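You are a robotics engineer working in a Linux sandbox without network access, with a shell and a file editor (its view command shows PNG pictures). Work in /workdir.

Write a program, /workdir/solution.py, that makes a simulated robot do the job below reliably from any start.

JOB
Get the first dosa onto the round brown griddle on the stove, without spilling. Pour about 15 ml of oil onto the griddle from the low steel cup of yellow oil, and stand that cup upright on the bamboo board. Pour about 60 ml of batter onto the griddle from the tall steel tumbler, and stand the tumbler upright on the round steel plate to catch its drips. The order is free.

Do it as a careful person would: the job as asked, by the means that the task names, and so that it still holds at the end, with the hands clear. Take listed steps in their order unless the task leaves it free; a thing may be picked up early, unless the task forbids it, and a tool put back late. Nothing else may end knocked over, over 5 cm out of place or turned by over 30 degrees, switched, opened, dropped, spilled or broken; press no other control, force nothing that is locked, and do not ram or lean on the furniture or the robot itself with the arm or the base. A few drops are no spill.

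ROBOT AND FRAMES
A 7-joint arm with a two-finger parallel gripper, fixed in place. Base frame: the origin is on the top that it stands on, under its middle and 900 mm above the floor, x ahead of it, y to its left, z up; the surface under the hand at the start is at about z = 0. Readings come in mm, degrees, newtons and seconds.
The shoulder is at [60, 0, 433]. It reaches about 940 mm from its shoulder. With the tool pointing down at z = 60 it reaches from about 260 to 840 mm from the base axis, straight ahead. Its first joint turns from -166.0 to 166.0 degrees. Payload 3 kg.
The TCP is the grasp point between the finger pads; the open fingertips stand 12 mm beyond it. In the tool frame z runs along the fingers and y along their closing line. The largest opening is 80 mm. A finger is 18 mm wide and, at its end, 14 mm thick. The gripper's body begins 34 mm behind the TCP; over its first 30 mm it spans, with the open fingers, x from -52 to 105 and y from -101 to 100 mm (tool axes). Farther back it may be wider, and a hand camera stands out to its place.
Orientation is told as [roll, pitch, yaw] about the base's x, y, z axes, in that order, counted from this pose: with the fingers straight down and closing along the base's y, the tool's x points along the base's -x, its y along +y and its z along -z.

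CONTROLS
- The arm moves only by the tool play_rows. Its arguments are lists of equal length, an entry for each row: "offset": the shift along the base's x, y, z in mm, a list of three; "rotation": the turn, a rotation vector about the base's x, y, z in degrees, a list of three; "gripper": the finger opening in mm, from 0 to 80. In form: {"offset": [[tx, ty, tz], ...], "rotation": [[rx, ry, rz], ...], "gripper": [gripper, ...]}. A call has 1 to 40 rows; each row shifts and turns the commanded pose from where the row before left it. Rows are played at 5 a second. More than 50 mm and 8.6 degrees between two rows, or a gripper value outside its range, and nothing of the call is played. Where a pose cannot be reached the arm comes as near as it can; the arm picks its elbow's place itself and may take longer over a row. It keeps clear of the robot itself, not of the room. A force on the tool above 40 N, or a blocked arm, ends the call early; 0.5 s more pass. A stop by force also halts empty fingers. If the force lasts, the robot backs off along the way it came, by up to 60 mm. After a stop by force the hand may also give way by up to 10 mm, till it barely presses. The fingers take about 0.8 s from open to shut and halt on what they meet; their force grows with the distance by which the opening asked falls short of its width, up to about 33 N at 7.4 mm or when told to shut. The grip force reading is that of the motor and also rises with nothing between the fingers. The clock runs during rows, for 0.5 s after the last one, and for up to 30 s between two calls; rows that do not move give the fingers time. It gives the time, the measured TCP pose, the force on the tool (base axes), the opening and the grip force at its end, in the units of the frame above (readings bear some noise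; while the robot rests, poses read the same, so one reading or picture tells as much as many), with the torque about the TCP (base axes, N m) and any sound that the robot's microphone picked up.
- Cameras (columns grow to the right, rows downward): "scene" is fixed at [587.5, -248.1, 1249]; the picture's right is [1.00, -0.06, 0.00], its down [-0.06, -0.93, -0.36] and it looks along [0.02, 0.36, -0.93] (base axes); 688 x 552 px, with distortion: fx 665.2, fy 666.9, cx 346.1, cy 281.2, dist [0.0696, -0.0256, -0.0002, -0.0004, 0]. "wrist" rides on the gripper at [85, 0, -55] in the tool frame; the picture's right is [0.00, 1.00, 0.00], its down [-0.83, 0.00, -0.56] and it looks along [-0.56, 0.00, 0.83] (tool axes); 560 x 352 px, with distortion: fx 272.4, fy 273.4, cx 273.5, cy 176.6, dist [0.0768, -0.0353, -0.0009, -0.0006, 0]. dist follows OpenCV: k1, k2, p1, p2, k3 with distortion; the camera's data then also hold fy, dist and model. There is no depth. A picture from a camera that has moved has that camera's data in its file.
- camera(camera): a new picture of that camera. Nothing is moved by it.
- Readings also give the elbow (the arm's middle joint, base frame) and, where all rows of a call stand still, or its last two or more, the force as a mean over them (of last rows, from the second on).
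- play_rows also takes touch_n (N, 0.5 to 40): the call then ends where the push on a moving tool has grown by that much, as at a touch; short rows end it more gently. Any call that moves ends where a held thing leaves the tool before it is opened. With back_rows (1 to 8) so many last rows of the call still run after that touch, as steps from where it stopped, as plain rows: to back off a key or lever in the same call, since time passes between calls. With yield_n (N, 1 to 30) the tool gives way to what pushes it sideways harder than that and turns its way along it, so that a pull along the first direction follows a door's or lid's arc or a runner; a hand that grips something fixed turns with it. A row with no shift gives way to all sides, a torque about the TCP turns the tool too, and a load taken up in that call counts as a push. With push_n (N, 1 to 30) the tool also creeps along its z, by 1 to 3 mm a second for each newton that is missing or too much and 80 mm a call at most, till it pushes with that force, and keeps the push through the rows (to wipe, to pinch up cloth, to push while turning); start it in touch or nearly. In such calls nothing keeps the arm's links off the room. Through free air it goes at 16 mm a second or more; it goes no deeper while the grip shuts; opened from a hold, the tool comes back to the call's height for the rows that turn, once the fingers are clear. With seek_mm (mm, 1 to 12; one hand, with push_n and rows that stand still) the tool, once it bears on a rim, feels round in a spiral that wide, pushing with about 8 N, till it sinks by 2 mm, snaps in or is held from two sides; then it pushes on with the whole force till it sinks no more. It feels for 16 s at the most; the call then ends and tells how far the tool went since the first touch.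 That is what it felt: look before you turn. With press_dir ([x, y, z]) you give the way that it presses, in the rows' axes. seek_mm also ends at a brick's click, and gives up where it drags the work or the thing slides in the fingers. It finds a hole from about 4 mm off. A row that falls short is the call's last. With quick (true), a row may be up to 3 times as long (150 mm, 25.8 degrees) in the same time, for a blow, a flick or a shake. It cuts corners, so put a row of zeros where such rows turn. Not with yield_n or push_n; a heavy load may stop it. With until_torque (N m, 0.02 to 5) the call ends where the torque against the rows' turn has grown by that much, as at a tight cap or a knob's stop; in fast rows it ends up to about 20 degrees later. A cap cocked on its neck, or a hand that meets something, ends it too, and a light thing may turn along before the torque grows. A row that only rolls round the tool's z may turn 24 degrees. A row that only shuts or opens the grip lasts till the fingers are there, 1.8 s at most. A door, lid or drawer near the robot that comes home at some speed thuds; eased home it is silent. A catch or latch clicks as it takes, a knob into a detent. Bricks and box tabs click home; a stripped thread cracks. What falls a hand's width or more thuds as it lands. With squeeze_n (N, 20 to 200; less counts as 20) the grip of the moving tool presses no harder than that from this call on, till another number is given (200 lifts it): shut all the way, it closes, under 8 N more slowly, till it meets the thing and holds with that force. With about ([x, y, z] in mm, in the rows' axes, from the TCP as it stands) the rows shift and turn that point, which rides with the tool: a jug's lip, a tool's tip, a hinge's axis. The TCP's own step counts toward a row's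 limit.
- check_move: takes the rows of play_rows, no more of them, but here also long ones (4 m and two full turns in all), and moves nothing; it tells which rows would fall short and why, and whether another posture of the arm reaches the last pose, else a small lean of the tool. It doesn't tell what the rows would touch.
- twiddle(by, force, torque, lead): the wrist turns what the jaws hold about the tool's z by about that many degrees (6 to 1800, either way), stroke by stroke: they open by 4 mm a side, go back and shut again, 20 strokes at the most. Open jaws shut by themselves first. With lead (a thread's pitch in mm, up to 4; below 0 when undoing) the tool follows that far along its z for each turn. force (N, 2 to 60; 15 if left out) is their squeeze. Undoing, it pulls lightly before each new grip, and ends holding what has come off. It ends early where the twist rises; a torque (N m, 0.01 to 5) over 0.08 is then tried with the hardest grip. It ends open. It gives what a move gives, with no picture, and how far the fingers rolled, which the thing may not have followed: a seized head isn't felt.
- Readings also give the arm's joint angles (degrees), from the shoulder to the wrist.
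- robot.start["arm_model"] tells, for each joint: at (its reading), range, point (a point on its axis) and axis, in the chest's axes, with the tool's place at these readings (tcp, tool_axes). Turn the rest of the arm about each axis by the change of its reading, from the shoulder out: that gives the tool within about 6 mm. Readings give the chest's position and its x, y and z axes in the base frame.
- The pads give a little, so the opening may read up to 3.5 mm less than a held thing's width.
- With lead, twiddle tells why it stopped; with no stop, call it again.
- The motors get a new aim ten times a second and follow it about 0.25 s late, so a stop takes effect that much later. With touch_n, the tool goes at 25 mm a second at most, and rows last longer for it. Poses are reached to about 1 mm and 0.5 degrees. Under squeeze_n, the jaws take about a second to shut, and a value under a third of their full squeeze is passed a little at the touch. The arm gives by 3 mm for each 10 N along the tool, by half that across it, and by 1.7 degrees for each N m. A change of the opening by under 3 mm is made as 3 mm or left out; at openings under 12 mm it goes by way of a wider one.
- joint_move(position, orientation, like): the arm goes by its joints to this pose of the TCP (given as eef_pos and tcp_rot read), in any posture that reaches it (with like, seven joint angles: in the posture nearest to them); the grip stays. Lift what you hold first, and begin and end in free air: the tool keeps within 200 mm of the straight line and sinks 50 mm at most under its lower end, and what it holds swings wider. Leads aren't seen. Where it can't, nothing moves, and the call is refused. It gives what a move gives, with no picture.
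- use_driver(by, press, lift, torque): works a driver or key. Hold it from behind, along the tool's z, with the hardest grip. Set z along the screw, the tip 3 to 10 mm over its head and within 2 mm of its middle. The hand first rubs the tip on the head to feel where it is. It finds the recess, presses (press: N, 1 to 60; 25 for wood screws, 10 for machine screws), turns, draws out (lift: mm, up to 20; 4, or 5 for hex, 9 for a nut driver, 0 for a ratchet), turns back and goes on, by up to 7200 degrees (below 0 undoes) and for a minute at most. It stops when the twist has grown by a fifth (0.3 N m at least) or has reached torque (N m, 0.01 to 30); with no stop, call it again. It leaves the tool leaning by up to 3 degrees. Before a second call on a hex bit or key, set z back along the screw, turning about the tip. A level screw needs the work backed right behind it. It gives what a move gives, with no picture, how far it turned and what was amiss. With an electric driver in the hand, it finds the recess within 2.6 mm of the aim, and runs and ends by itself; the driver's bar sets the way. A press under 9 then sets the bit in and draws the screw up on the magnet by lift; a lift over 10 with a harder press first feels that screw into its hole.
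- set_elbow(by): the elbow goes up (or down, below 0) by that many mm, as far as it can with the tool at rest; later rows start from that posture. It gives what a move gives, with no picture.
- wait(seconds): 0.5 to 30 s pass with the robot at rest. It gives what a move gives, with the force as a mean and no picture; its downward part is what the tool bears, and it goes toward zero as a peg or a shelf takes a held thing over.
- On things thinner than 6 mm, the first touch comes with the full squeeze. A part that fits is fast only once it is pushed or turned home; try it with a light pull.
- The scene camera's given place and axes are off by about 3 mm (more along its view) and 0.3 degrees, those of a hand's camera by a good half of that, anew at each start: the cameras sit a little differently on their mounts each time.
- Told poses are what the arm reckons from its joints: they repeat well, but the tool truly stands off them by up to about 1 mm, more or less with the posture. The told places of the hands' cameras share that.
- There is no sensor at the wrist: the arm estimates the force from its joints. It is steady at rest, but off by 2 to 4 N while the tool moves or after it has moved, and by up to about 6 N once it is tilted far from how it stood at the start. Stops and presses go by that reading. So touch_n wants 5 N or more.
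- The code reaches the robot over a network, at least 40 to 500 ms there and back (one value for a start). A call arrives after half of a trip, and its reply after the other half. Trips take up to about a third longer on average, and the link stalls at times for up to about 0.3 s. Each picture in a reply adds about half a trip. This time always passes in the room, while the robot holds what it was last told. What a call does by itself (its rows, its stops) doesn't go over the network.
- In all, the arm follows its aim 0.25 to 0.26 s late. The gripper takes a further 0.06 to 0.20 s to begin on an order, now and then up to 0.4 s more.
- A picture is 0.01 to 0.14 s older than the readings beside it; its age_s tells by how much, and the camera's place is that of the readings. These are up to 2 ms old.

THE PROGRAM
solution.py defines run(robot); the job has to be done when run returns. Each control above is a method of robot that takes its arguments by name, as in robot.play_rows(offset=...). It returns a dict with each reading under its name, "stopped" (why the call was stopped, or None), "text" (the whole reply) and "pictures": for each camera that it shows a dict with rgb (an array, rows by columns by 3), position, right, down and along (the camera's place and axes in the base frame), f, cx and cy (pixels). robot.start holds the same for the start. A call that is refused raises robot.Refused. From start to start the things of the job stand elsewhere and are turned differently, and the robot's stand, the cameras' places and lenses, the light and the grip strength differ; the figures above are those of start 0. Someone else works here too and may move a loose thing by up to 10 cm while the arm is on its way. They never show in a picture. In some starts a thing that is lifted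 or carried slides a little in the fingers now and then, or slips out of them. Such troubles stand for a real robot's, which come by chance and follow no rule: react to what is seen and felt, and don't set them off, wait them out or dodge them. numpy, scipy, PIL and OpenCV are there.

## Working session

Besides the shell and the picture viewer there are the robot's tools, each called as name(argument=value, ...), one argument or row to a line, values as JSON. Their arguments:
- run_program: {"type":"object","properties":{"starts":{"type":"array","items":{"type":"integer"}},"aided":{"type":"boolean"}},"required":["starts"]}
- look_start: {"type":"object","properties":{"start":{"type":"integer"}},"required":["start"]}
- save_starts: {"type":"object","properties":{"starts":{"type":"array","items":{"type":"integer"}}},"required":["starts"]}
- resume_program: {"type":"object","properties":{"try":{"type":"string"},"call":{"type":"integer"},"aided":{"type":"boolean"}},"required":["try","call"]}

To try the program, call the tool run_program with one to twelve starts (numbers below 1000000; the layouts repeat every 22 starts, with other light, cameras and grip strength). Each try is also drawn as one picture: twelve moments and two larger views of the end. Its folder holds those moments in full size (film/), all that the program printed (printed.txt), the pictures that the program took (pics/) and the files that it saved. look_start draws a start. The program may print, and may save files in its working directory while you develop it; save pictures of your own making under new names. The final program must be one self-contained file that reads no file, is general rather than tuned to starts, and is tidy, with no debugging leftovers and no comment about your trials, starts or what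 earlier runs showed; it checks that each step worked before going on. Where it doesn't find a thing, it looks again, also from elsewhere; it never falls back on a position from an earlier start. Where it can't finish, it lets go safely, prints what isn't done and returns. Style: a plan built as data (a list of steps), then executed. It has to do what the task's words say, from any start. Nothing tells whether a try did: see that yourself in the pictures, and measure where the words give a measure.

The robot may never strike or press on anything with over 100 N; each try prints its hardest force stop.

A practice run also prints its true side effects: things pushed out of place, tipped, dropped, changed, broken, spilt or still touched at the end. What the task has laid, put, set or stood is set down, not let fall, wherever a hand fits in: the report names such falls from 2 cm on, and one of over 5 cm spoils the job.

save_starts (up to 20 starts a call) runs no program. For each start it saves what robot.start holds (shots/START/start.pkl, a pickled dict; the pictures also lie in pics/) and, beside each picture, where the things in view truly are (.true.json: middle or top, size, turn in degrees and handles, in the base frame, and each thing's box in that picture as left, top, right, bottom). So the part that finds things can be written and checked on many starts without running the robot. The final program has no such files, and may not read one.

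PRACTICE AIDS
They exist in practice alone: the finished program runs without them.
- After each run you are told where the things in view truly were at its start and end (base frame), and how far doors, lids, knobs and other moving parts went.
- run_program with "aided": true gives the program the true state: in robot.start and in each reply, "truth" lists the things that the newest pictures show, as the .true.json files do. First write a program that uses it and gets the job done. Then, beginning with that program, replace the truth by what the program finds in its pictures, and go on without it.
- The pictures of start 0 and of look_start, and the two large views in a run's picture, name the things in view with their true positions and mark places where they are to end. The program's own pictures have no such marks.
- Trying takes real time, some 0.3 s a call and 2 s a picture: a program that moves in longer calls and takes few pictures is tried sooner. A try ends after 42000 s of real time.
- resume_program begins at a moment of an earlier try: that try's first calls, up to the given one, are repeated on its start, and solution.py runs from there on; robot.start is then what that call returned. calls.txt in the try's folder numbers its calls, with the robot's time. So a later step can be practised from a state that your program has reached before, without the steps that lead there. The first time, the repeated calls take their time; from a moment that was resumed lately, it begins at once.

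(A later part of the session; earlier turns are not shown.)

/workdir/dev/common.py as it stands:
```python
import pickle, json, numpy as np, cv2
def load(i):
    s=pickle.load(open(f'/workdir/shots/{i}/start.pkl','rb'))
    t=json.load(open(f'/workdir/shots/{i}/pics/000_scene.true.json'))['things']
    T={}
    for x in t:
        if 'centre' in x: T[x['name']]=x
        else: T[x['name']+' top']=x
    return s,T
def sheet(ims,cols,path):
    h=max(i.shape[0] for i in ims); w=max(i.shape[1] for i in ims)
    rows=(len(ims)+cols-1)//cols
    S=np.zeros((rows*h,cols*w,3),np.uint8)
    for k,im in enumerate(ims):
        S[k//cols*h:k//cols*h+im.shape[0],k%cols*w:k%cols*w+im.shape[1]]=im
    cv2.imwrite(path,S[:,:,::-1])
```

View /workdir/viz/cups.png

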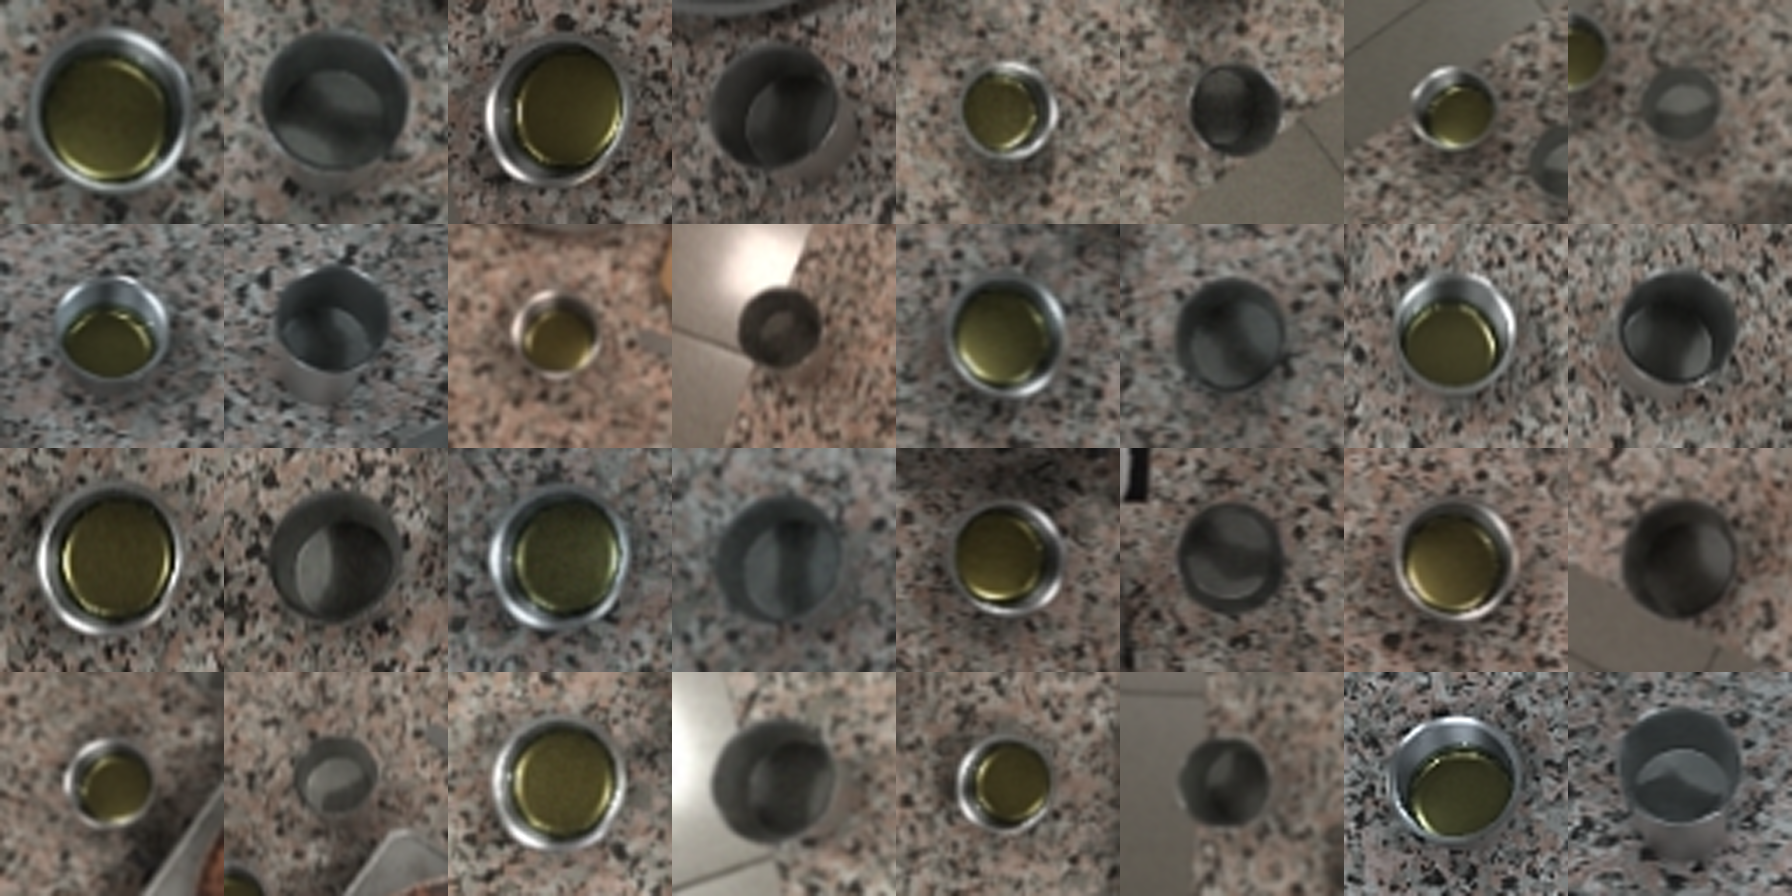

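View /workdir/viz/w0.png

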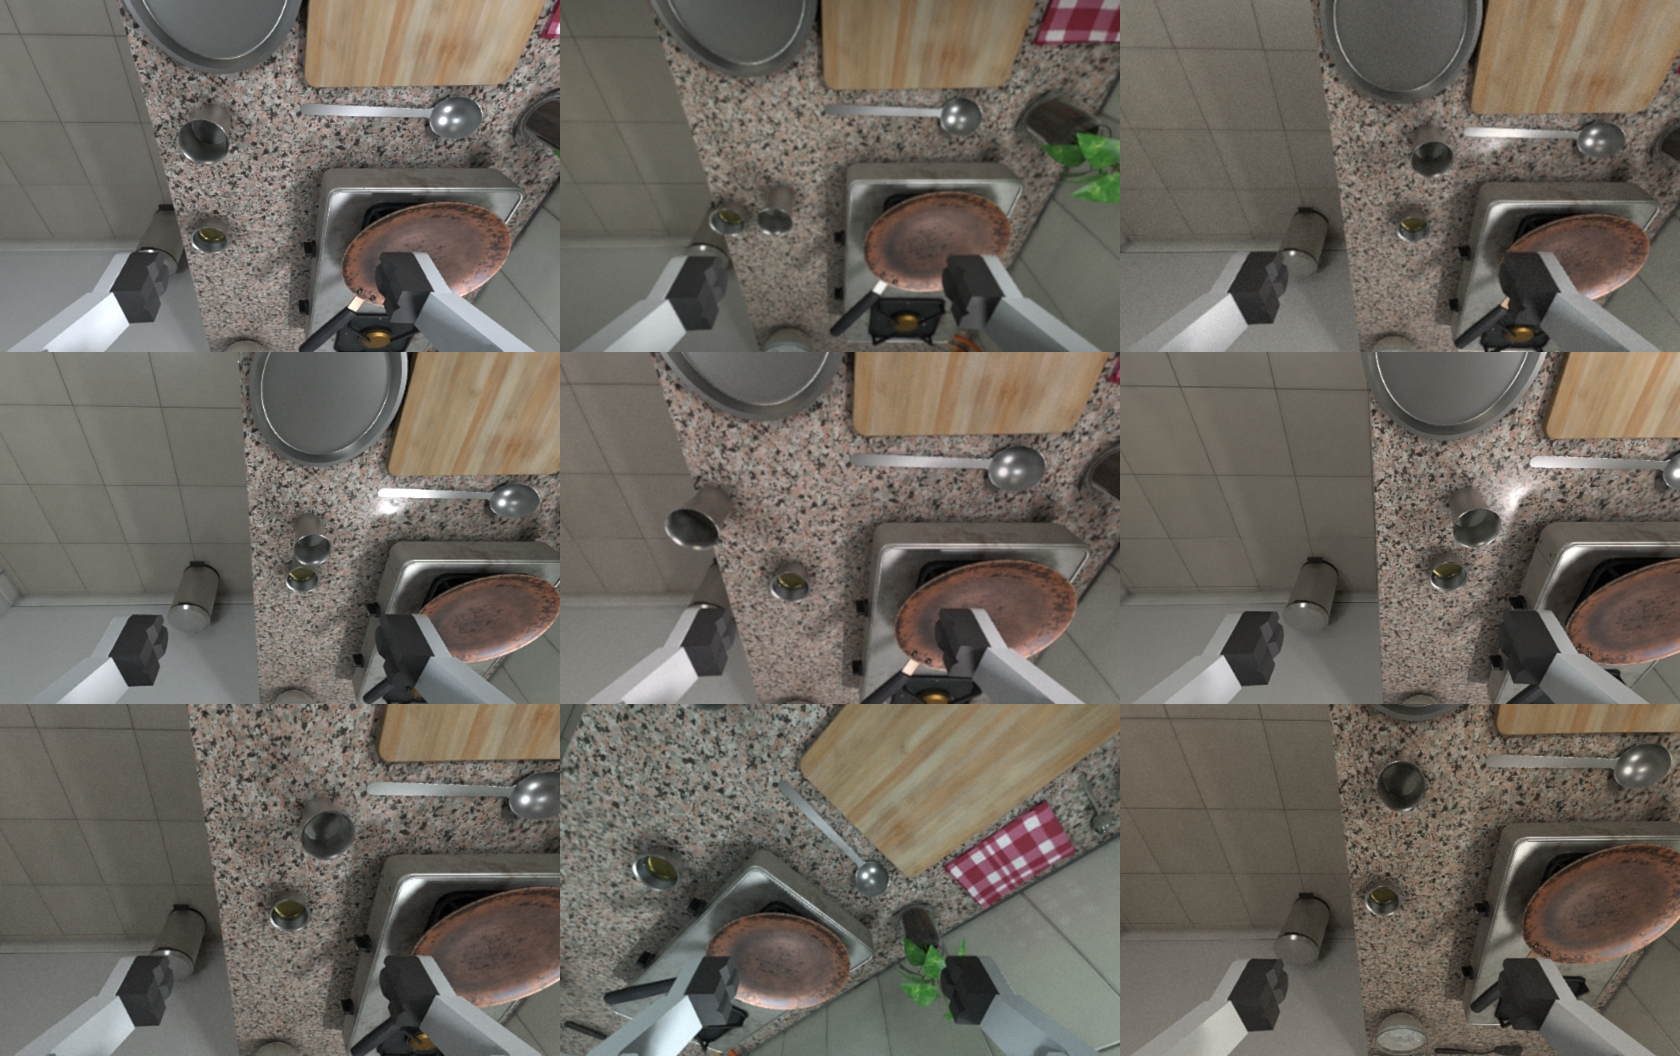

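```bash
cd /workdir/dev; cat > lib0.py <<'E'
import pickle, time
import numpy as np, cv2
from scipy.spatial.transform import Rotation as Rot
from scipy.optimize import least_squares
R0=np.diag([-1.,1.,-1.])
UP=np.array([0,0,1.])
def rot(v): return Rot.from_rotvec(np.radians(v)).as_matrix()
def rotvec(R): return np.degrees(Rot.from_matrix(R).as_rotvec())
def to_R(rpy): return Rot.from_euler('xyz',rpy,degrees=True).as_matrix()@R0
def to_rpy(R): return Rot.from_matrix(R@R0.T).as_euler('xyz',degrees=True)
def hand(psi,alpha):
    p,a=np.radians([psi,alpha])
    z=np.array([np.cos(a)*np.cos(p),np.cos(a)*np.sin(p),-np.sin(a)])
    x=np.array([np.sin(a)*np.cos(p),np.sin(a)*np.sin(p),np.cos(a)])
    return np.stack([x,np.cross(z,x),z],1)
class Kin:
    def __init__(s,start):
        m=start['arm_model']; s.q0=np.array(m['at']); s.lim=np.array(m['range'])
        C=np.array(start['chest axes']).T; c=np.array(start['chest position'])
        s.pt=np.array(m['point'])@C.T+c; s.ax=np.array(m['axis'])@C.T; s.ax/=np.linalg.norm(s.ax,axis=1)[:,None]
        s.tcp=C@np.array(m['tcp'])+c; s.R=Rot.from_matrix(C@np.array(m['tool_axes']).T).as_matrix()
    def fk(s,q):
        R=np.eye(3); t=np.zeros(3); P=[];A=[]
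        Rs=Rot.from_rotvec(s.ax*np.radians(q-s.q0)[:,None]).as_matrix()
        for i in range(7):
            P.append(R@s.pt[i]+t); A.append(R@s.ax[i])
            t=R@(s.pt[i]-Rs[i]@s.pt[i])+t; R=R@Rs[i]
        return R@s.tcp+t,R@s.R,np.array(P),np.array(A)
    def ik(s,p,R,q,it=60):
        q=np.array(q,float); lo,hi=s.lim[:,0]+3,s.lim[:,1]-3; lo=lo.copy(); lo[3]=30
        for k in range(it):
            pp,RR,P,A=s.fk(q)
            e=np.r_[(p-pp),200*np.radians(rotvec(R@RR.T))]
            if np.abs(e).max()<0.05 and k>8: break
            J=np.r_[np.cross(A,pp-P).T,200*A.T]
            Ji=J.T@np.linalg.inv(J@J.T+np.eye(6)*25)
            u=(q-(lo+hi)/2)/((hi-lo)/2)
            g=-u**7*0.1; g[2]-=0.2*np.radians(q[2])
            if k>it-10: g*=0
            d=Ji@e+(np.eye(7)-np.linalg.pinv(J)@J)@g
            d*=min(1,0.3/np.abs(d).max())
            q=np.clip(q+np.degrees(d),lo,hi)
        return q,np.abs(e).max()
class Bot:
    def __init__(s,robot):
        s.r=robot; s.last=robot.start; s.grip=80. if s.last['finger_gap']>78 else 0.; s.log=[]
    @property
    def p(s): return np.array(s.last['eef_pos'],float)
    @property
    def R(s): return to_R(s.last['tcp_rot'])
    @property
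    def q(s): return np.array(s.last['joint angles'],float)
    def say(s,tag=''):
        l=s.last; print(tag,'t',l['t'],l['eef_pos'],l['tcp_rot'],'F',l['force'],'T',l['torque'],'gap',l['finger_gap'],l['gripper_force'],'q',l['joint angles'],l['stopped'],list(l.get('pictures',{})))
    def rows(s,off,ro,g=None,**kw):
        if g is not None: s.grip=g
        for i in range(0,len(off),40):
            o=[[float(a) for a in v] for v in off[i:i+40]]; r=[[float(a) for a in v] for v in ro[i:i+40]]
            s.last=s.r.play_rows(offset=o,rotation=r,gripper=[float(s.grip)]*len(o),**kw)
            if s.last['stopped']: break
        return s.last
    def move(s,p=None,R=None,v=40,w=7,smooth=False,**kw):
        d=np.zeros(3) if p is None else np.array(p)-s.p
        r=np.zeros(3) if R is None else rotvec(R@s.R.T)
        n=max(np.linalg.norm(d)/v,np.linalg.norm(r)/w)
        if smooth:
            n=int(np.ceil(n*1.57))+2; f=np.diff((1-np.cos(np.linspace(0,np.pi,n+1)))/2)
        else:
            n=max(1,int(np.ceil(n))); f=np.ones(n)/n
        return s.rows(np.outer(f,d),np.outer(f,r),**kw)
    def jaws(s,g,n=1,**kw): return s.rows(np.zeros((n,3)),np.zeros((n,3)),g,**kw)
    def jmove(s,p,R,like=None):
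        kw={} if like is None else dict(like=[float(a) for a in like])
        s.last=s.r.joint_move(position=[float(a) for a in p],orientation=[float(a) for a in to_rpy(R)],**kw); return s.last
    def wait(s,t): s.last=s.r.wait(seconds=t); return s.last
    def snap(s,cam='wrist',tag=''):
        r=s.r.camera(camera=cam); pic=r['pictures'][cam]
        s.log.append(dict(tag=tag,cam=cam,pic=pic,read={k:v for k,v in s.last.items() if k not in('pictures',)},truth=r.get('truth'),t=r.get('t')))
        return r
    def save(s): pickle.dump(s.log,open('log.pkl','wb'))
def truth(r,name):
    t=r['truth']
    if isinstance(t,dict): t=t.get('things',sum([v if isinstance(v,list) else v.get('things',[]) for v in t.values() if isinstance(v,(list,dict))],[]))
    for x in t:
        if x['name']==name and 'centre' in x: return x
E
cat > e1.py <<'E'
def run(robot):
    b=Bot(robot); K=Kin(robot.start)
    print(str(robot.start['truth'])[:600])
    oil=np.array(truth(robot.start,'oil cup')['centre']); tum=np.array(truth(robot.start,'steel tumbler')['centre'])
    def go(p,R,tag):
        c=b.move(p,R); b.say(tag); r=b.snap(tag=tag)
    R=hand(0,56)
    p=np.array([tum[0]-50,tum[1],300.])
    q,e=K.ik(p,R,[0,20,0,110,0,80,-170]); print(q,e)
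    r=b.jmove(p,R,q); print(r['text']); b.say()
    r=b.snap(tag='over'); print(r['text'],r.keys())
    for name,c,top in(('tum',tum,98),('oil',oil,45)):
        for al,dx,dz in((56,-40,40),(56,-20,30),(45,-60,30),(45,-90,25),(35,-120,30)):
            go([c[0]+dx,c[1],top+dz+(25 if name=='oil' and al<40 else 0)],hand(0,al),f'{name} {al} {dx} {dz}')
        b.move([c[0]-60,c[1],200],hand(0,56))
        if name=='tum': b.move([oil[0]-60,oil[1],200],hand(0,56))
    b.snap('scene')
    b.move([oil[0]-60,oil[1],300],hand(0,56))
    go([740,310,300],hand(20,56),'griddle')
    go([690,290,250],hand(20,45),'griddle')
    print(b.last['text'])
    b.save()
E
cat > mk.sh <<'E'
#!/bin/sh
cd /workdir/dev; cat "$@" > ../solution.py
E
chmod +x mk.sh; ./mk.sh lib0.py e1.py
```

```text
(no output)
```

run_program(
  starts=[0],
  aided=true,
)

```text
start 0: the program ran to its end; ended at 33 s after 31 calls; force stops 0; side effects: none; picture: runs/003_start0/film.png
truly, at the start (base frame, mm): oil cup middle [699.0, -78.0, 22.0], turned -16.0 degrees; tawa griddle middle [874.0, 277.0, 154.0], turned -38.0 degrees; bamboo board top [290.0, 280.0, 18.0], turned 0.0 degrees; steel tumbler middle [656.0, 56.0, 49.0], turned 112.0 degrees; steel plate top [321.0, -45.0, 4.0], turned -103.0 degrees; bamboo board middle [290.0, 280.0, 9.0], turned 0.0 degrees
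truly, at the end (base frame, mm): oil cup middle [699.0, -78.0, 22.0], turned -16.0 degrees; tawa griddle middle [874.0, 277.0, 154.0], turned -38.0 degrees; bamboo board top [290.0, 280.0, 18.0], turned 0.0 degrees; steel tumbler middle [656.0, 56.0, 49.0], turned 112.0 degrees; steel plate top [321.0, -45.0, 4.0], turned -103.0 degrees; steel ladle middle [571.0, 268.0, 16.0], turned 88.0 degrees; left stove knob middle [860.0, 154.0, 58.0], turned to 0.0 degrees (shut 0.0, open 165.0); money plant middle [578.0, 539.0, 113.0], turned 0.0 degrees; glass saucer middle [585.0, 542.0, 8.0], turned 0.0 degrees; top right drawer unit drawer middle [800.0, 93.0, -120.0], slid to 0.0 (shut 0.0, open 475.0)
truly, parts that move: left stove knob turns from 0 (shut) to 165 (open) degrees: 0 at the start, 0 to 0 on the way, 0 at the end; top right drawer unit drawer slides from 0 (shut) to 475 (open) mm: 0 at the start, 0 to 0 on the way, 0 at the end; second right drawer unit drawer slides from 0 (shut) to 475 (open) mm: 0 at the start, 0 to 0 on the way, 0 at the end; right stove knob turns from 0 (shut) to 165 (open) degrees: 0 at the start, 0 to 0 on the way, 0 at the end
-40 40 t 7.5 [615.9, 56.1, 137.6] [0.3, 34.0, -179.8] F [-1.0, 1.8, -1.1] T [-0.3, -0.24, -0.23] gap 80.2 0.1 q [33.5, 41.7, -31.3, 136.8, -23.4, -30.4, -140.9] None []
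tum 56 -20 30 t 8.7 [635.9, 56.1, 127.8] [-0.2, 33.9, 179.8] F [-1.5, 0.9, -1.3] T [-0.06, -0.46, -0.16] gap 80.2 0.1 q [30.3, 44.1, -29.1, 132.1, -25.0, -29.0, -139.5] None []
tum 45 -60 30 t 9.9 [625.5, 56.7, 128.7] [-0.3, 36.7, 179.9] F [-0.8, 0.6, -0.1] T [-0.08, -0.29, -0.3] gap 80.2 0.1 q [17.9, 41.0, -11.3, 136.0, -1.1, -32.7, -167.1] None []
tum 45 -90 25 t 11.1 [624.1, 55.8, 128.7] [-0.3, 36.8, 179.8] F [-1.0, 1.3, -0.8] T [-0.07, -0.38, -0.28] gap 80.2 0.1 q [18.0, 41.0, -11.4, 136.2, -1.2, -32.9, -167.0] None []
tum 35 -120 30 t 12.2 [624.1, 55.7, 128.7] [-0.3, 36.7, 179.8] F [-0.8, 1.5, -1.0] T [-0.09, -0.38, -0.3] gap 80.2 0.2 q [18.0, 41.0, -11.4, 136.2, -1.2, -32.9, -167.0] None []
oil 56 -40 40 t 17.1 [658.9, -78.3, 85.3] [0.2, 33.7, -179.9] F [0.7, -1.4, -1.1] T [0.33, -0.07, -0.11] gap 80.2 0.1 q [-6.9, 48.9, -5.9, 123.9, -20.8, -27.8, -168.1] None []
oil 56 -20 30 t 18.5 [679.2, -77.9, 75.4] [-0.3, 34.2, 179.7] F [-2.5, -0.9, -3.3] T [0.2, -0.45, -0.22] gap 80.2 0.1 q [-7.7, 51.9, -4.9, 118.9, -21.4, -26.3, -167.1] None []
oil 45 -60 30 t 20.4 [665.9, -78.7, 75.2] [-0.1, 37.7, 179.9] F [-0.2, 1.1, -1.0] T [0.09, -0.01, -0.26] gap 80.2 0.0 q [-11.6, 52.4, 0.5, 122.4, -12.3, -32.6, -178.7] None []
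oil 45 -90 25 t 21.8 [662.9, -78.5, 74.8] [-0.1, 37.7, 179.8] F [0.8, 1.3, -1.0] T [0.08, 0.02, -0.49] gap 80.2 0.0 q [-20.5, 53.0, 11.9, 123.4, -0.9, -32.3, -195.4] None []
oil 35 -120 30 t 23.0 [662.9, -78.3, 74.8] [-0.1, 37.7, 179.8] F [0.7, 1.0, -1.1] T [0.11, 0.0, -0.47] gap 80.2 0.0 q [-20.5, 53.0, 11.8, 123.4, -0.9, -32.4, -195.3] None []
griddle t 30.2 [739.4, 308.8, 299.8] [-0.2, 33.7, -160.2] F [-2.1, -0.1, -2.7] T [0.17, -0.5, -0.29] gap 80.2 0.0 q [23.2, 32.8, 0.3, 105.0, -12.6, 8.7, -164.5] None []
griddle t 32.3 [690.3, 291.2, 250.2] [0.0, 45.1, -159.8] F [-2.2, 1.8, -2.0] T [0.03, -0.63, -0.49] gap 80.2 0.1 q [40.0, 35.9, -18.8, 119.7, -13.7, -19.8, -156.3] None []
t: 32.3
eef_pos: [690.3, 291.2, 250.2]
tcp_rot: [0.0, 45.1, -159.8]
force: [-2.2, 1.8, -2.0]
torque: [0.03, -0.63, -0.49]
finger_gap: 80.2
gripper_force: 0.1
joint angles: [40.0, 35.9, -18.8, 119.7, -13.7, -19.8, -156.3]
elbow: [266.8, 139.8, 642.9]
joints allow a turn about the tool's z of: [360.0, -120.0]
chest position: [-0.2, 0.1, 433.0]
chest axes: [[1.0, 0.0, 0.0], [0.0, 1.0, 0.0], [0.0, 0.0, 1.0]]
```

```bash
cd /workdir/dev; ls ../runs/003_start0 ../runs/003_start0/pics | head -30; head -c 1500 ../runs/003_start0/printed.txt; python3 -c "
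from common import *
L=pickle.load(open('../runs/003_start0/log.pkl','rb'))
sheet([l['pic']['rgb'] for i,l in enumerate(L) if i in (0,1,2,3,6,7,8,12,13)],3,'../viz/a.png')
"
```

```text
../runs/003_start0:
calls.txt
film
film.png
log.pkl
pics
printed.txt
solution.py

../runs/003_start0/pics:
000_scene.json
000_scene.png
000_wrist.json
000_wrist.png
003_wrist.json
003_wrist.png
005_wrist.json
005_wrist.png
007_wrist.json
007_wrist.png
009_wrist.json
009_wrist.png
012_wrist.json
012_wrist.png
014_wrist.json
014_wrist.png
019_wrist.json
019_wrist.png
021_wrist.json
021_wrist.png
[{'name': 'oil cup', 'centre': [699.0, -78.0, 22.0], 'size': [84.0, 82.0, 45.0], 'yaw': -16.0, 'tilt': 0, 'foot_top_z': [0.0, 45.0]}, {'name': 'tawa griddle', 'centre': [874.0, 277.0, 154.0], 'size': [469.0, 281.0, 57.0], 'yaw': -38.0, 'tilt': 0, 'foot_top_z': [126.0, 183.0], 'handles': [[997.0, 181.0, 163.0]]}, {'name': 'bamboo board', 'top': [290.0, 280.0, 18.0], 'size': [430.0, 280.0], 'yaw': 0.0}, {'name': 'steel tumbler', 'centre': [656.0, 56.0, 49.0], 'size': [76.0, 74.0, 98.0], 'yaw': 112.0, 'tilt': 0, 'foot_top_z': [0.0, 98.0]}, {'name': 'steel plate', 'top': [321.0, -45.0, 4.0], 'size
[  38.37075773    9.35868619  -37.85678613  145.54271091  -31.15854286
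   -8.23351398 -145.166633  ] 0.0008608496580051948
t: 5.4
eef_pos: [606.2, 56.1, 299.9]
tcp_rot: [-0.2, 34.2, -180.0]
force: [0.9, 1.6, -1.2]
torque: [-0.11, -0.02, -0.11]
finger_gap: 80.2
gripper_force: 0.1
joint angles: [37.3, 9.5, -37.7, 145.0, -36.2, -8.5, -140.9]
elbow: [182.9, 30.1, 733.9]
chest position: [-0.2, 0.1, 433.0]
chest axes: [[1.0, 0.0, 0.0], [0.0, 1.0, 0.0], [0.0, 0.0, 1.0]]
 t 5.4 [606.2, 56.1, 299.9] [-0.2, 34.2, -180.0] F [0.9, 1.6, -1.2] T [-0.11, -0.02, -0.11] gap 80.2 0.1 q [37.3, 9.5, -37.7, 145.0, -36.2, -8.5, -140.9] None []
taken dict_keys(['stopped', 'text', 'taken', 'truth', 'pictures'])
tum 56 -40 40 t 7.5 [615.9, 56.1, 137.6] [0.3, 34.0, -179.8] F [-1.0, 1.8, -1.1] T [-0.3, -0.24, -0.23] gap 80.2 0.1 q [33.5, 41.7, -31.3, 136.8, -23.4, -30.4, -140.9] None []
tum 56 -20 30 t 8.7 [635.9
```

View /workdir/viz/a.png

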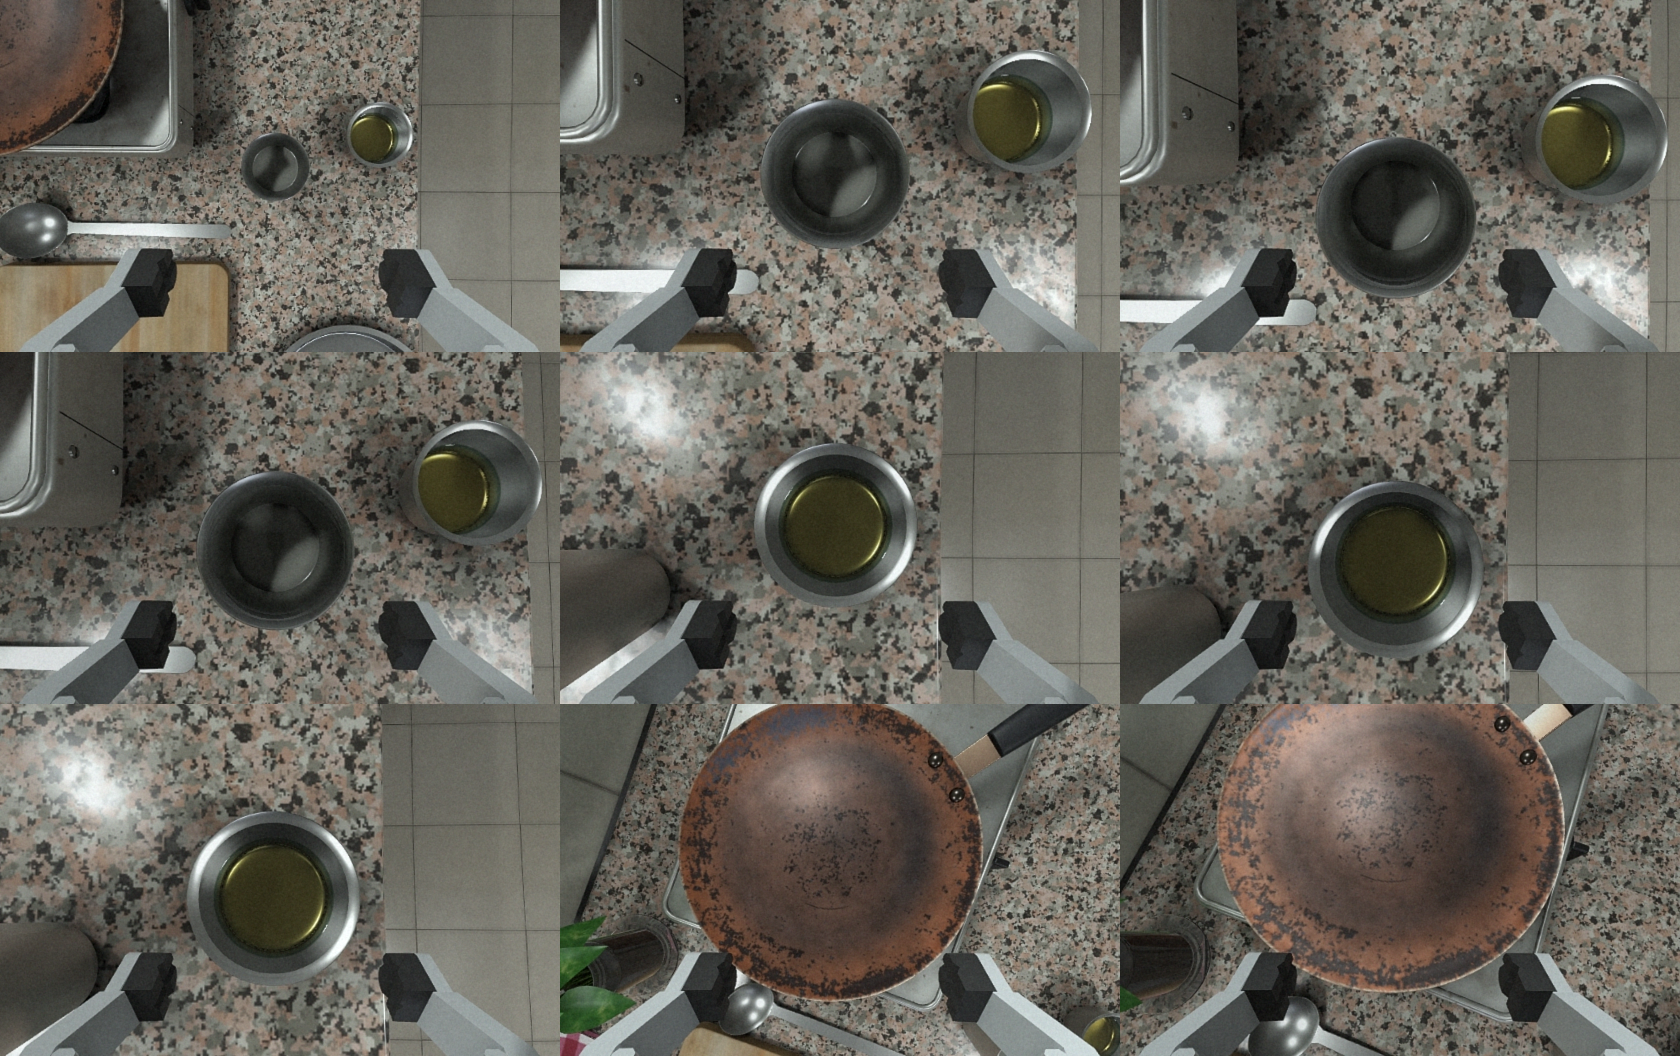

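```bash
cd /workdir/dev; python3 -c "
from common import *
L=pickle.load(open('../runs/003_start0/log.pkl','rb'))
def crop(i,cx,cy,g=1,s=200):
    c=cv2.getRectSubPix(L[i]['pic']['rgb'],(s,s),(cx,cy)).astype(float)/255
    c=np.clip(c*g,0,1)**0.7
    return cv2.resize((c*255).astype(np.uint8),(600,600),interpolation=cv2.INTER_CUBIC)
sheet([crop(1,275,175,2.5),crop(2,275,215,2.5),crop(0,275,165,2.5,100),crop(7,275,215),crop(2,480,140,1,150),crop(6,70,240,1.5,200)],3,'../viz/a.png')
"
```

```text
(no output)
```

View /workdir/viz/a.png

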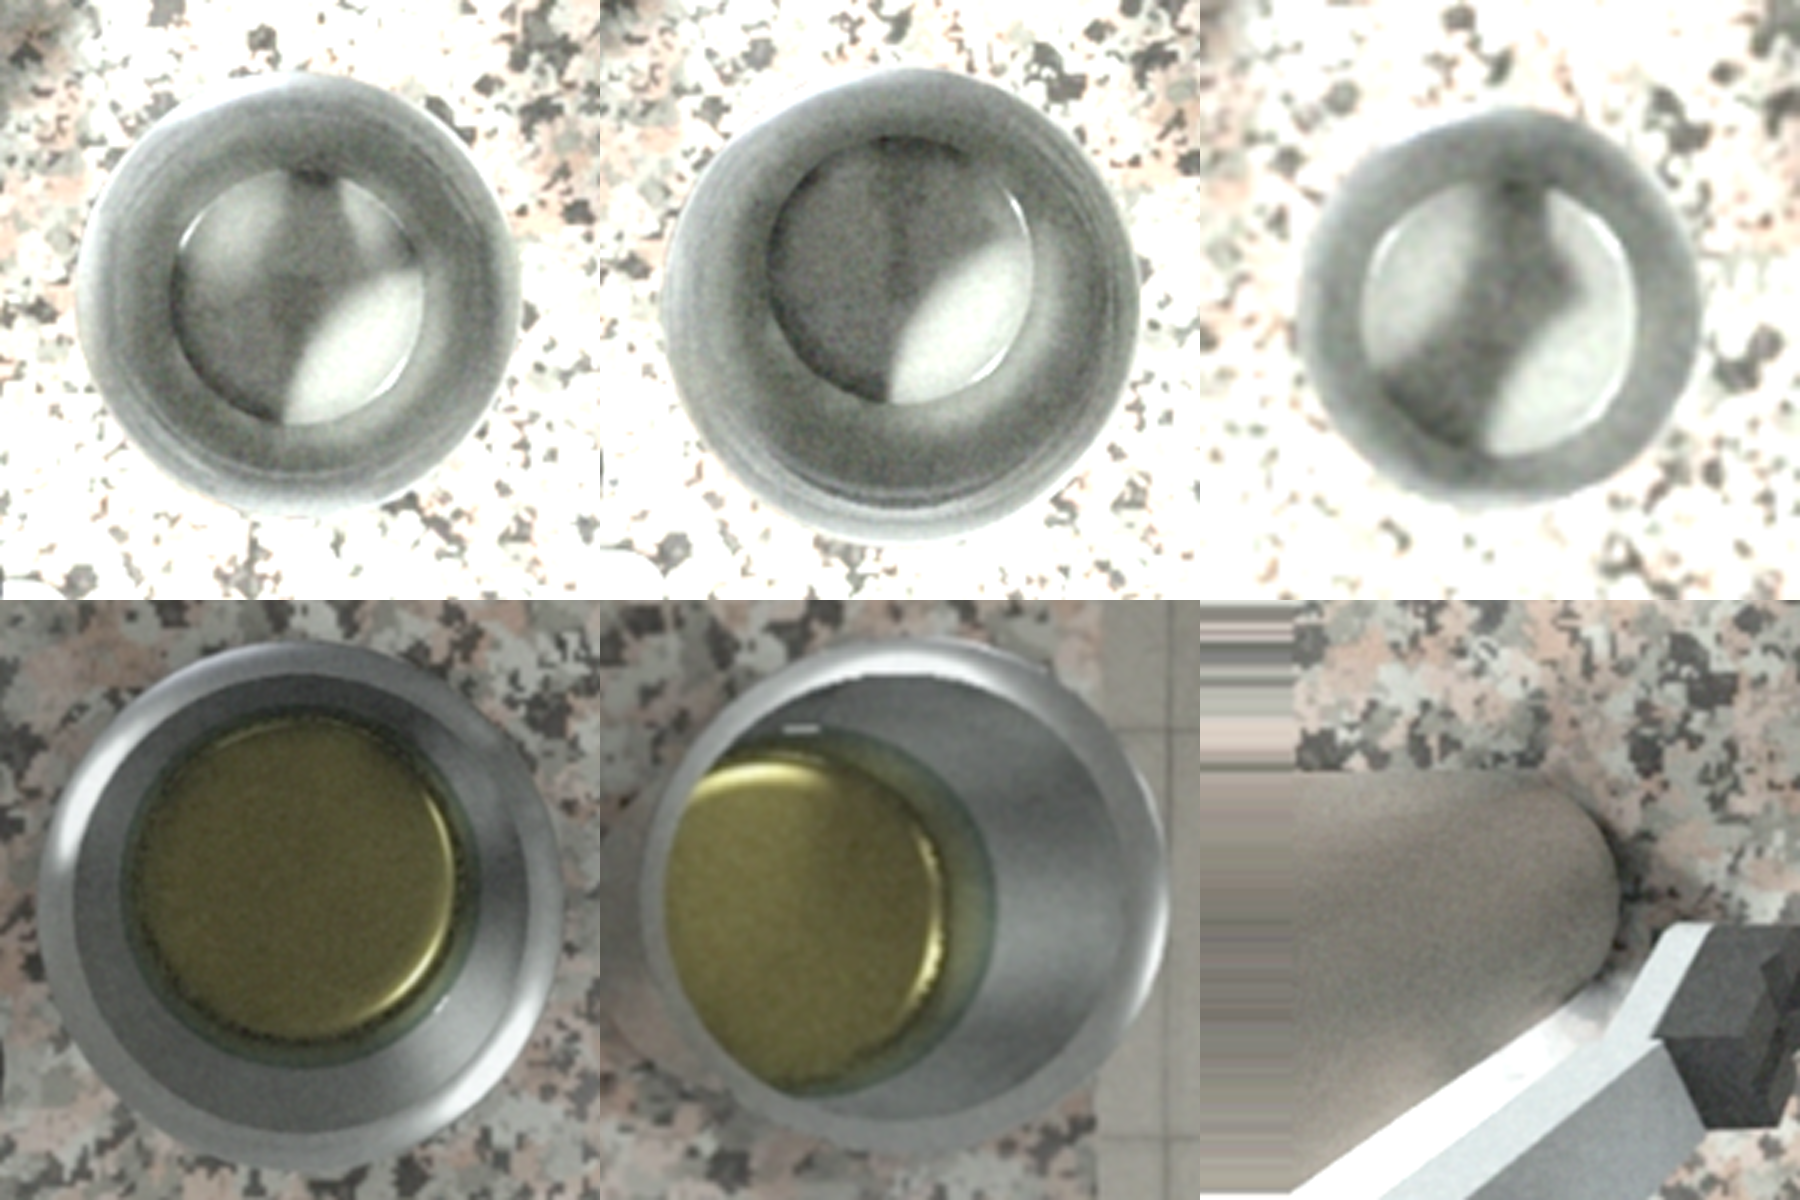

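```bash
cd /workdir/dev; cat > vis0.py <<'E'
import numpy as np, cv2
from scipy.optimize import least_squares
from scipy import ndimage as ndi
class View:
    def __init__(s,pic):
        s.rgb=np.asarray(pic['rgb']); s.img=s.rgb.astype(np.float32)
        s.pos=np.array(pic['position'],float); s.A=np.array([pic['right'],pic['down'],pic['along']],float)
        s.K=np.array([[pic['f'],0,pic['cx']],[0,pic.get('fy',pic['f']),pic['cy']],[0,0,1.]]); s.dist=np.array(pic.get('dist',np.zeros(5)),float)
    def project(s,P):
        c=(np.asarray(P,float)-s.pos)@s.A.T; z=np.maximum(c[...,2],1e-3)
        x,y=c[...,0]/z,c[...,1]/z; r2=np.minimum(x*x+y*y,2.0); k1,k2,p1,p2,k3=s.dist
        g=1+r2*(k1+r2*(k2+r2*k3))
        u=x*g+2*p1*x*y+p2*(r2+2*x*x); v=y*g+p1*(r2+2*y*y)+2*p2*x*y
        return np.stack([u*s.K[0,0]+s.K[0,2],v*s.K[1,1]+s.K[1,2]],-1)
    def rays(s,uv):
        n=cv2.undistortPoints(np.asarray(uv,float).reshape(-1,1,2),s.K,s.dist).reshape(-1,2)
        return np.c_[n,np.ones(len(n))]@s.A
    def on_plane(s,uv,z):
        d=s.rays(uv); return s.pos+d*((z-s.pos[2])/d[:,2])[:,None]
    def sample(s,P,img=None,cubic=False):
        uv=s.project(P).astype(np.float32)
        return cv2.remap(s.img if img is None else img,uv[...,0],uv[...,1],cv2.INTER_CUBIC if cubic else cv2.INTER_LINEAR,borderMode=cv2.BORDER_REPLICATE)
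def polar(v,c,rs,n=360):
    a=np.linspace(0,2*np.pi,n,endpoint=False)
    P=np.array(c,float)+rs[:,None,None]*np.stack([np.cos(a),np.sin(a),0*a],-1)[None]
    return v.sample(P,cubic=True)
E
python3 -c "
from common import *
from vis0 import *
L=pickle.load(open('../runs/003_start0/log.pkl','rb'))
V=[View(l['pic']) for l in L]
ims=[]
rs=np.arange(18,46,0.1)
for i,c,g in((1,[656,56,98],2),(2,[656,56,98],2),(0,[656,56,98],2),(6,[699,-78,45],1),(7,[699,-78,45],1),(2,[699,-78,45],1)):
    print(V[i].pos)
    p=polar(V[i],c,rs,600); p=(np.clip(p/255*g,0,1)**0.7*255).astype(np.uint8)
    for r in range(20,46,5): cv2.line(p,(0,int((r-18)*10)),(20,int((r-18)*10)),(255,0,0)); cv2.putText(p,str(r),(22,int((r-18)*10)+4),0,0.4,(255,0,0))
    ims.append(p)
sheet(ims,3,'../viz/a.png')
"
```

```text
[655.9  56.3 230.6]
[676.6  55.9 221.1]
[646.   56.  393.2]
[699.7 -77.4 178.1]
[719.1 -78.4 168.5]
[676.6  55.9 221.1]
```

View /workdir/viz/a.png

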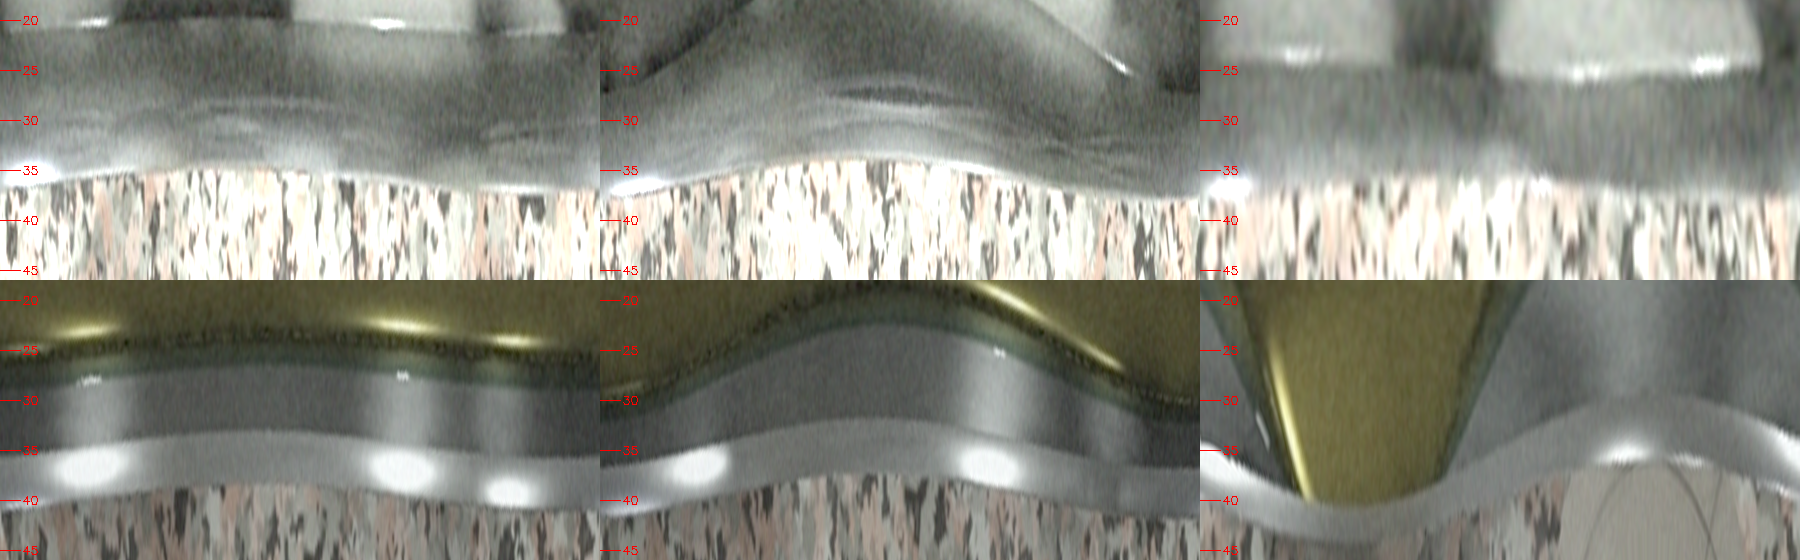

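```bash
cd /workdir/dev; cat > scan.py <<'E'
from common import *
from lib0 import *
s,T=load(0); K=Kin(s)
def grasp(c,rim,psi,al,side,lean,r=35,depth=8):
    h=np.array([np.cos(np.radians(psi)),np.sin(np.radians(psi)),0]); R=hand(psi,al); y=R[:,1].copy()
    sgn=np.sign(np.cross(h,UP)@(-side*y))
    R=rot(h*lean*sgn)@R
    return np.array([c[0],c[1],rim-depth])-side*y*r,R
def solve(p,R,q7):
    az=np.degrees(np.arctan2(p[1],p[0]-60))
    return K.ik(p,R,[az,40,0,90,0,30,q7],120)
if __name__=='__main__':
  np.set_printoptions(precision=0,suppress=True)
  for c in([890,-13],[700,-78],[600,54]):
    for al in (45,55):
      for dpsi,side,q7 in((90,1,90),(120,1,60),(60,1,110),(-90,-1,-90),(-60,-1,-120),(-30,-1,-150),(0,-1,-180),(20,1,-200)):
        az=np.degrees(np.arctan2(c[1],c[0]-60))
        p,R=grasp(c,45,az+dpsi,al,side,14); q,e=solve(p,R,q7); print(c,al,dpsi,q,round(e,1))
  print('pour')
  for dpsi,side,q7 in((90,1,90),(110,1,70),(70,1,110),(-90,-1,-90),(-110,-1,-70),(-70,-1,-110)):
    lip=np.array([795,333,185.]); psi=24+dpsi; h=np.array([np.cos(np.radians(psi)),np.sin(np.radians(psi)),0])
    p,R=grasp(lip-36*h,185,psi,55,side,8); q=None
    for th in (0,30,60,85):
        M=rot(np.cross(UP,h)*th); pp=lip+M@(p-lip)+UP*max(0,98*np.cos(np.radians(th))-20)
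        q,e=solve(pp,M@R,q7) if q is None else K.ik(pp,M@R,q)
        print(dpsi,th,pp,q,round(e,1),K.fk(q)[2][6])
E
python3 scan.py
```

```text
[890, -13] 45 90 [-14.  96.  29.  30.  19.  69.  58.] 80.8
[890, -13] 45 120 [ -32.   96. -128.   30. -155.  121. -206.] 395.7
[890, -13] 45 60 [-8. 78. 10. 59. 66. 29. 51.] 0.0
[890, -13] 45 -90 [ 12.  96. -29.  30. -19.  69. -58.] 80.0
[890, -13] 45 -60 [  6.  78. -10.  59. -66.  29. -51.] 0.0
[890, -13] 45 -30 [  14.   85.  -26.   65.    8.   -9. -131.] 0.0
[890, -13] 45 0 [ -21.   90.   29.   56.  -12.   -3. -191.] 0.0
[890, -13] 45 20 [  -4.   84.    4.   61.  -18.  -12. -191.] 0.0
[890, -13] 55 90 [-12.  88.  12.  37.  32.  54.  56.] 0.0
[890, -13] 55 120 [ -29.   96. -136.   30. -153.  115. -206.] 400.9
[890, -13] 55 60 [-8. 77. 13. 62. 44. 21. 69.] 0.0
[890, -13] 55 -90 [ 10.  88. -12.  37. -31.  54. -56.] 0.0
[890, -13] 55 -60 [  9.  77. -17.  63. -38.  20. -72.] 0.0
[890, -13] 55 -30 [   4.   80.  -10.   65.   -2.   -0. -138.] 0.0
[890, -13] 55 0 [ -16.   86.   22.   54.    1.   10. -196.] 0.0
[890, -13] 55 20 [  -0.   81.    0.   62.  -14.    0. -190.] 0.0
[700, -78] 45 90 [-26.  56.  11. 100.  62.  43.  17.] 0.0
[700, -78] 45 120 [-28.  65.  12.  82.  32.  65.  19.] 0.0
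[700, -78] 45 60 [-62.  78.  49. 116.   3.  -9.  70.] 0.0
[700, -78] 45 -90 [ 12.  56. -11. 100. -62.  43. -17.] 0.0
[700, -78] 45 -60 [ 48.  78. -47. 116.   6.  -9. -78.] 0.0
[700, -78] 45 -30 [  11.   66.  -16.  114.   14.  -30. -141.] 36.1
[700, -78] 45 0 [ -28.   66.   11.  109.  -23.  -30. -171.] 26.8
[700, -78] 45 20 [   1.   64.   -8.  114.   -9.  -30. -189.] 52.0
[700, -78] 55 90 [-23.  54.  12. 104.  61.  32.  20.] 0.0
[700, -78] 55 120 [-28.  59.  13.  91.  30.  50.  20.] 0.0
[700, -78] 55 60 [-49.  67.  40. 116.   6. -12.  80.] 0.0
[700, -78] 55 -90 [  9.  54. -12. 104. -61.  31. -21.] 0.0
[700, -78] 55 -60 [ 35.  67. -38. 116.   3. -12. -89.] 0.0
[700, -78] 55 -30 [  -2.   60.   -5.  115.    9.  -30. -151.] 3.6
[700, -78] 55 0 [ -36.   64.   21.  111.  -15.  -22. -184.] 0.0
[700, -78] 55 20 [   7.   61.  -13.  114.  -10.  -30. -183.] 4.9
[600, 54] 45 90 [-49.  60.  41. 124.  34.  20.  24.] 0.0
[600, 54] 45 120 [-21.  53.  14. 107.  34.  54.  10.] 0.0
[600, 54] 45 60 [-59.  76.  45. 134.  -9. -19.  74.] 0.0
[600, 54] 45 -90 [ 60.  60. -41. 124. -33.  20. -24.] 0.0
[600, 54] 45 -60 [ 69.  75. -43. 133.  17. -20. -83.] 0.0
[600, 54] 45 -30 [  34.   64.  -23.  136.   10.  -30. -128.] 79.1
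[600, 54] 45 0 [ -26.   63.   18.  131.  -17.  -30. -187.] 68.6
[600, 54] 45 20 [  17.   59.  -10.  136.   -6.  -30. -191.] 104.2
[600, 54] 55 90 [-46.  58.  41. 128.  26.   8.  34.] 0.0
[600, 54] 55 120 [-21.  49.  16. 114.  34.  40.  11.] 0.0
[600, 54] 55 60 [-45.  65.  39. 135.  -4. -24.  84.] 0.0
[600, 54] 55 -90 [ 58.  58. -41. 128. -26.   7. -34.] 0.0
[600, 54] 55 -60 [ 54.  63. -35. 134.  12. -24. -93.] 0.0
[600, 54] 55 -30 [  14.   56.   -8.  134.    5.  -30. -144.] 54.4
[600, 54] 55 0 [ -19.   57.   11.  129.  -24.  -30. -174.] 24.5
[600, 54] 55 20 [  23.   56.  -13.  134.   -4.  -30. -187.] 52.1
pour
90 0 [778. 286. 255.] [ 9. 54.  8. 66. 33. 64. 62.] 0.0 [791. 229. 336.]
90 30 [777. 287. 261.] [24. 48. -5. 72. 11. 54. 77.] 0.0 [771. 274. 360.]
90 60 [773. 296. 241.] [ 37.  52. -14.  72. -18.  53.  99.] 0.0 [746. 329. 331.]
90 85 [768. 309. 220.] [ 43.  61. -16.  63. -40.  65. 113.] 0.0 [726. 373. 284.]
110 0 [795. 283. 255.] [10. 79. 12. 30. 21. 95. 57.] 17.8 [783. 238. 258.]
110 30 [794. 283. 261.] [20. 54. -1. 62. 10. 61. 57.] 0.0 [792. 269. 360.]
110 60 [787. 291. 241.] [ 34.  49. -13.  78. -18.  40.  80.] 0.0 [750. 313. 331.]
110 85 [778. 301. 220.] [ 41.  53. -16.  80. -54.  43. 110.] 0.0 [717. 347. 284.]
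70 0 [763. 295. 255.] [12. 44.  8. 85. 41. 43. 72.] 0.0 [755. 237. 336.]
70 30 [763. 295. 261.] [29. 45. -8. 79. 12. 49. 98.] 0.0 [752. 286. 360.]
70 60 [762. 306. 241.] [ 38.  58. -15.  60. -13.  68. 114.] 0.0 [748. 346. 331.]
70 85 [761. 319. 220.] [ 44.  76. -23.  33. -23.  93. 115.] 135.1 [723. 392. 303.]
-90 0 [748. 352. 255.] [ 40.  55.  -9.  65. -32.  64. -62.] 0.0 [715. 399. 336.]
-90 30 [749. 351. 261.] [ 26.  48.   3.  72. -10.  54. -76.] 0.0 [735. 355. 360.]
-90 60 [753. 342. 241.] [  15.   51.   10.   72.   21.   53. -100.] 0.0 [759. 299. 331.]
-90 85 [759. 329. 220.] [  10.   60.    9.   64.   47.   67. -115.] 0.0 [779. 255. 284.]
-110 0 [758. 366. 255.] [ 41.  69. -14.  34. -19.  90. -54.] 154.3 [722. 415. 355.]
-110 30 [758. 366. 261.] [ 30.  54.  -1.  61.  -8.  61. -57.] 0.0 [746. 374. 360.]
-110 60 [758. 355. 241.] [ 16.  49.  11.  78.  20.  40. -80.] 0.0 [750. 313. 331.]
-110 85 [759. 342. 220.] [  13.   52.    9.   80.   61.   46. -112.] 0.0 [753. 265. 284.]
-70 0 [745. 335. 255.] [ 38.  45. -10.  84. -39.  43. -72.] 0.0 [697. 368. 336.]
-70 30 [745. 334. 261.] [ 23.  45.   5.  79.  -9.  49. -98.] 0.0 [731. 333. 360.]
-70 60 [753. 327. 241.] [  15.   57.    9.   60.   19.   69. -116.] 0.0 [773. 289. 331.]
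-70 85 [762. 317. 220.] [  10.   91.   25.   30.   20.  102. -110.] 85.7 [702. 297. 141.]
```

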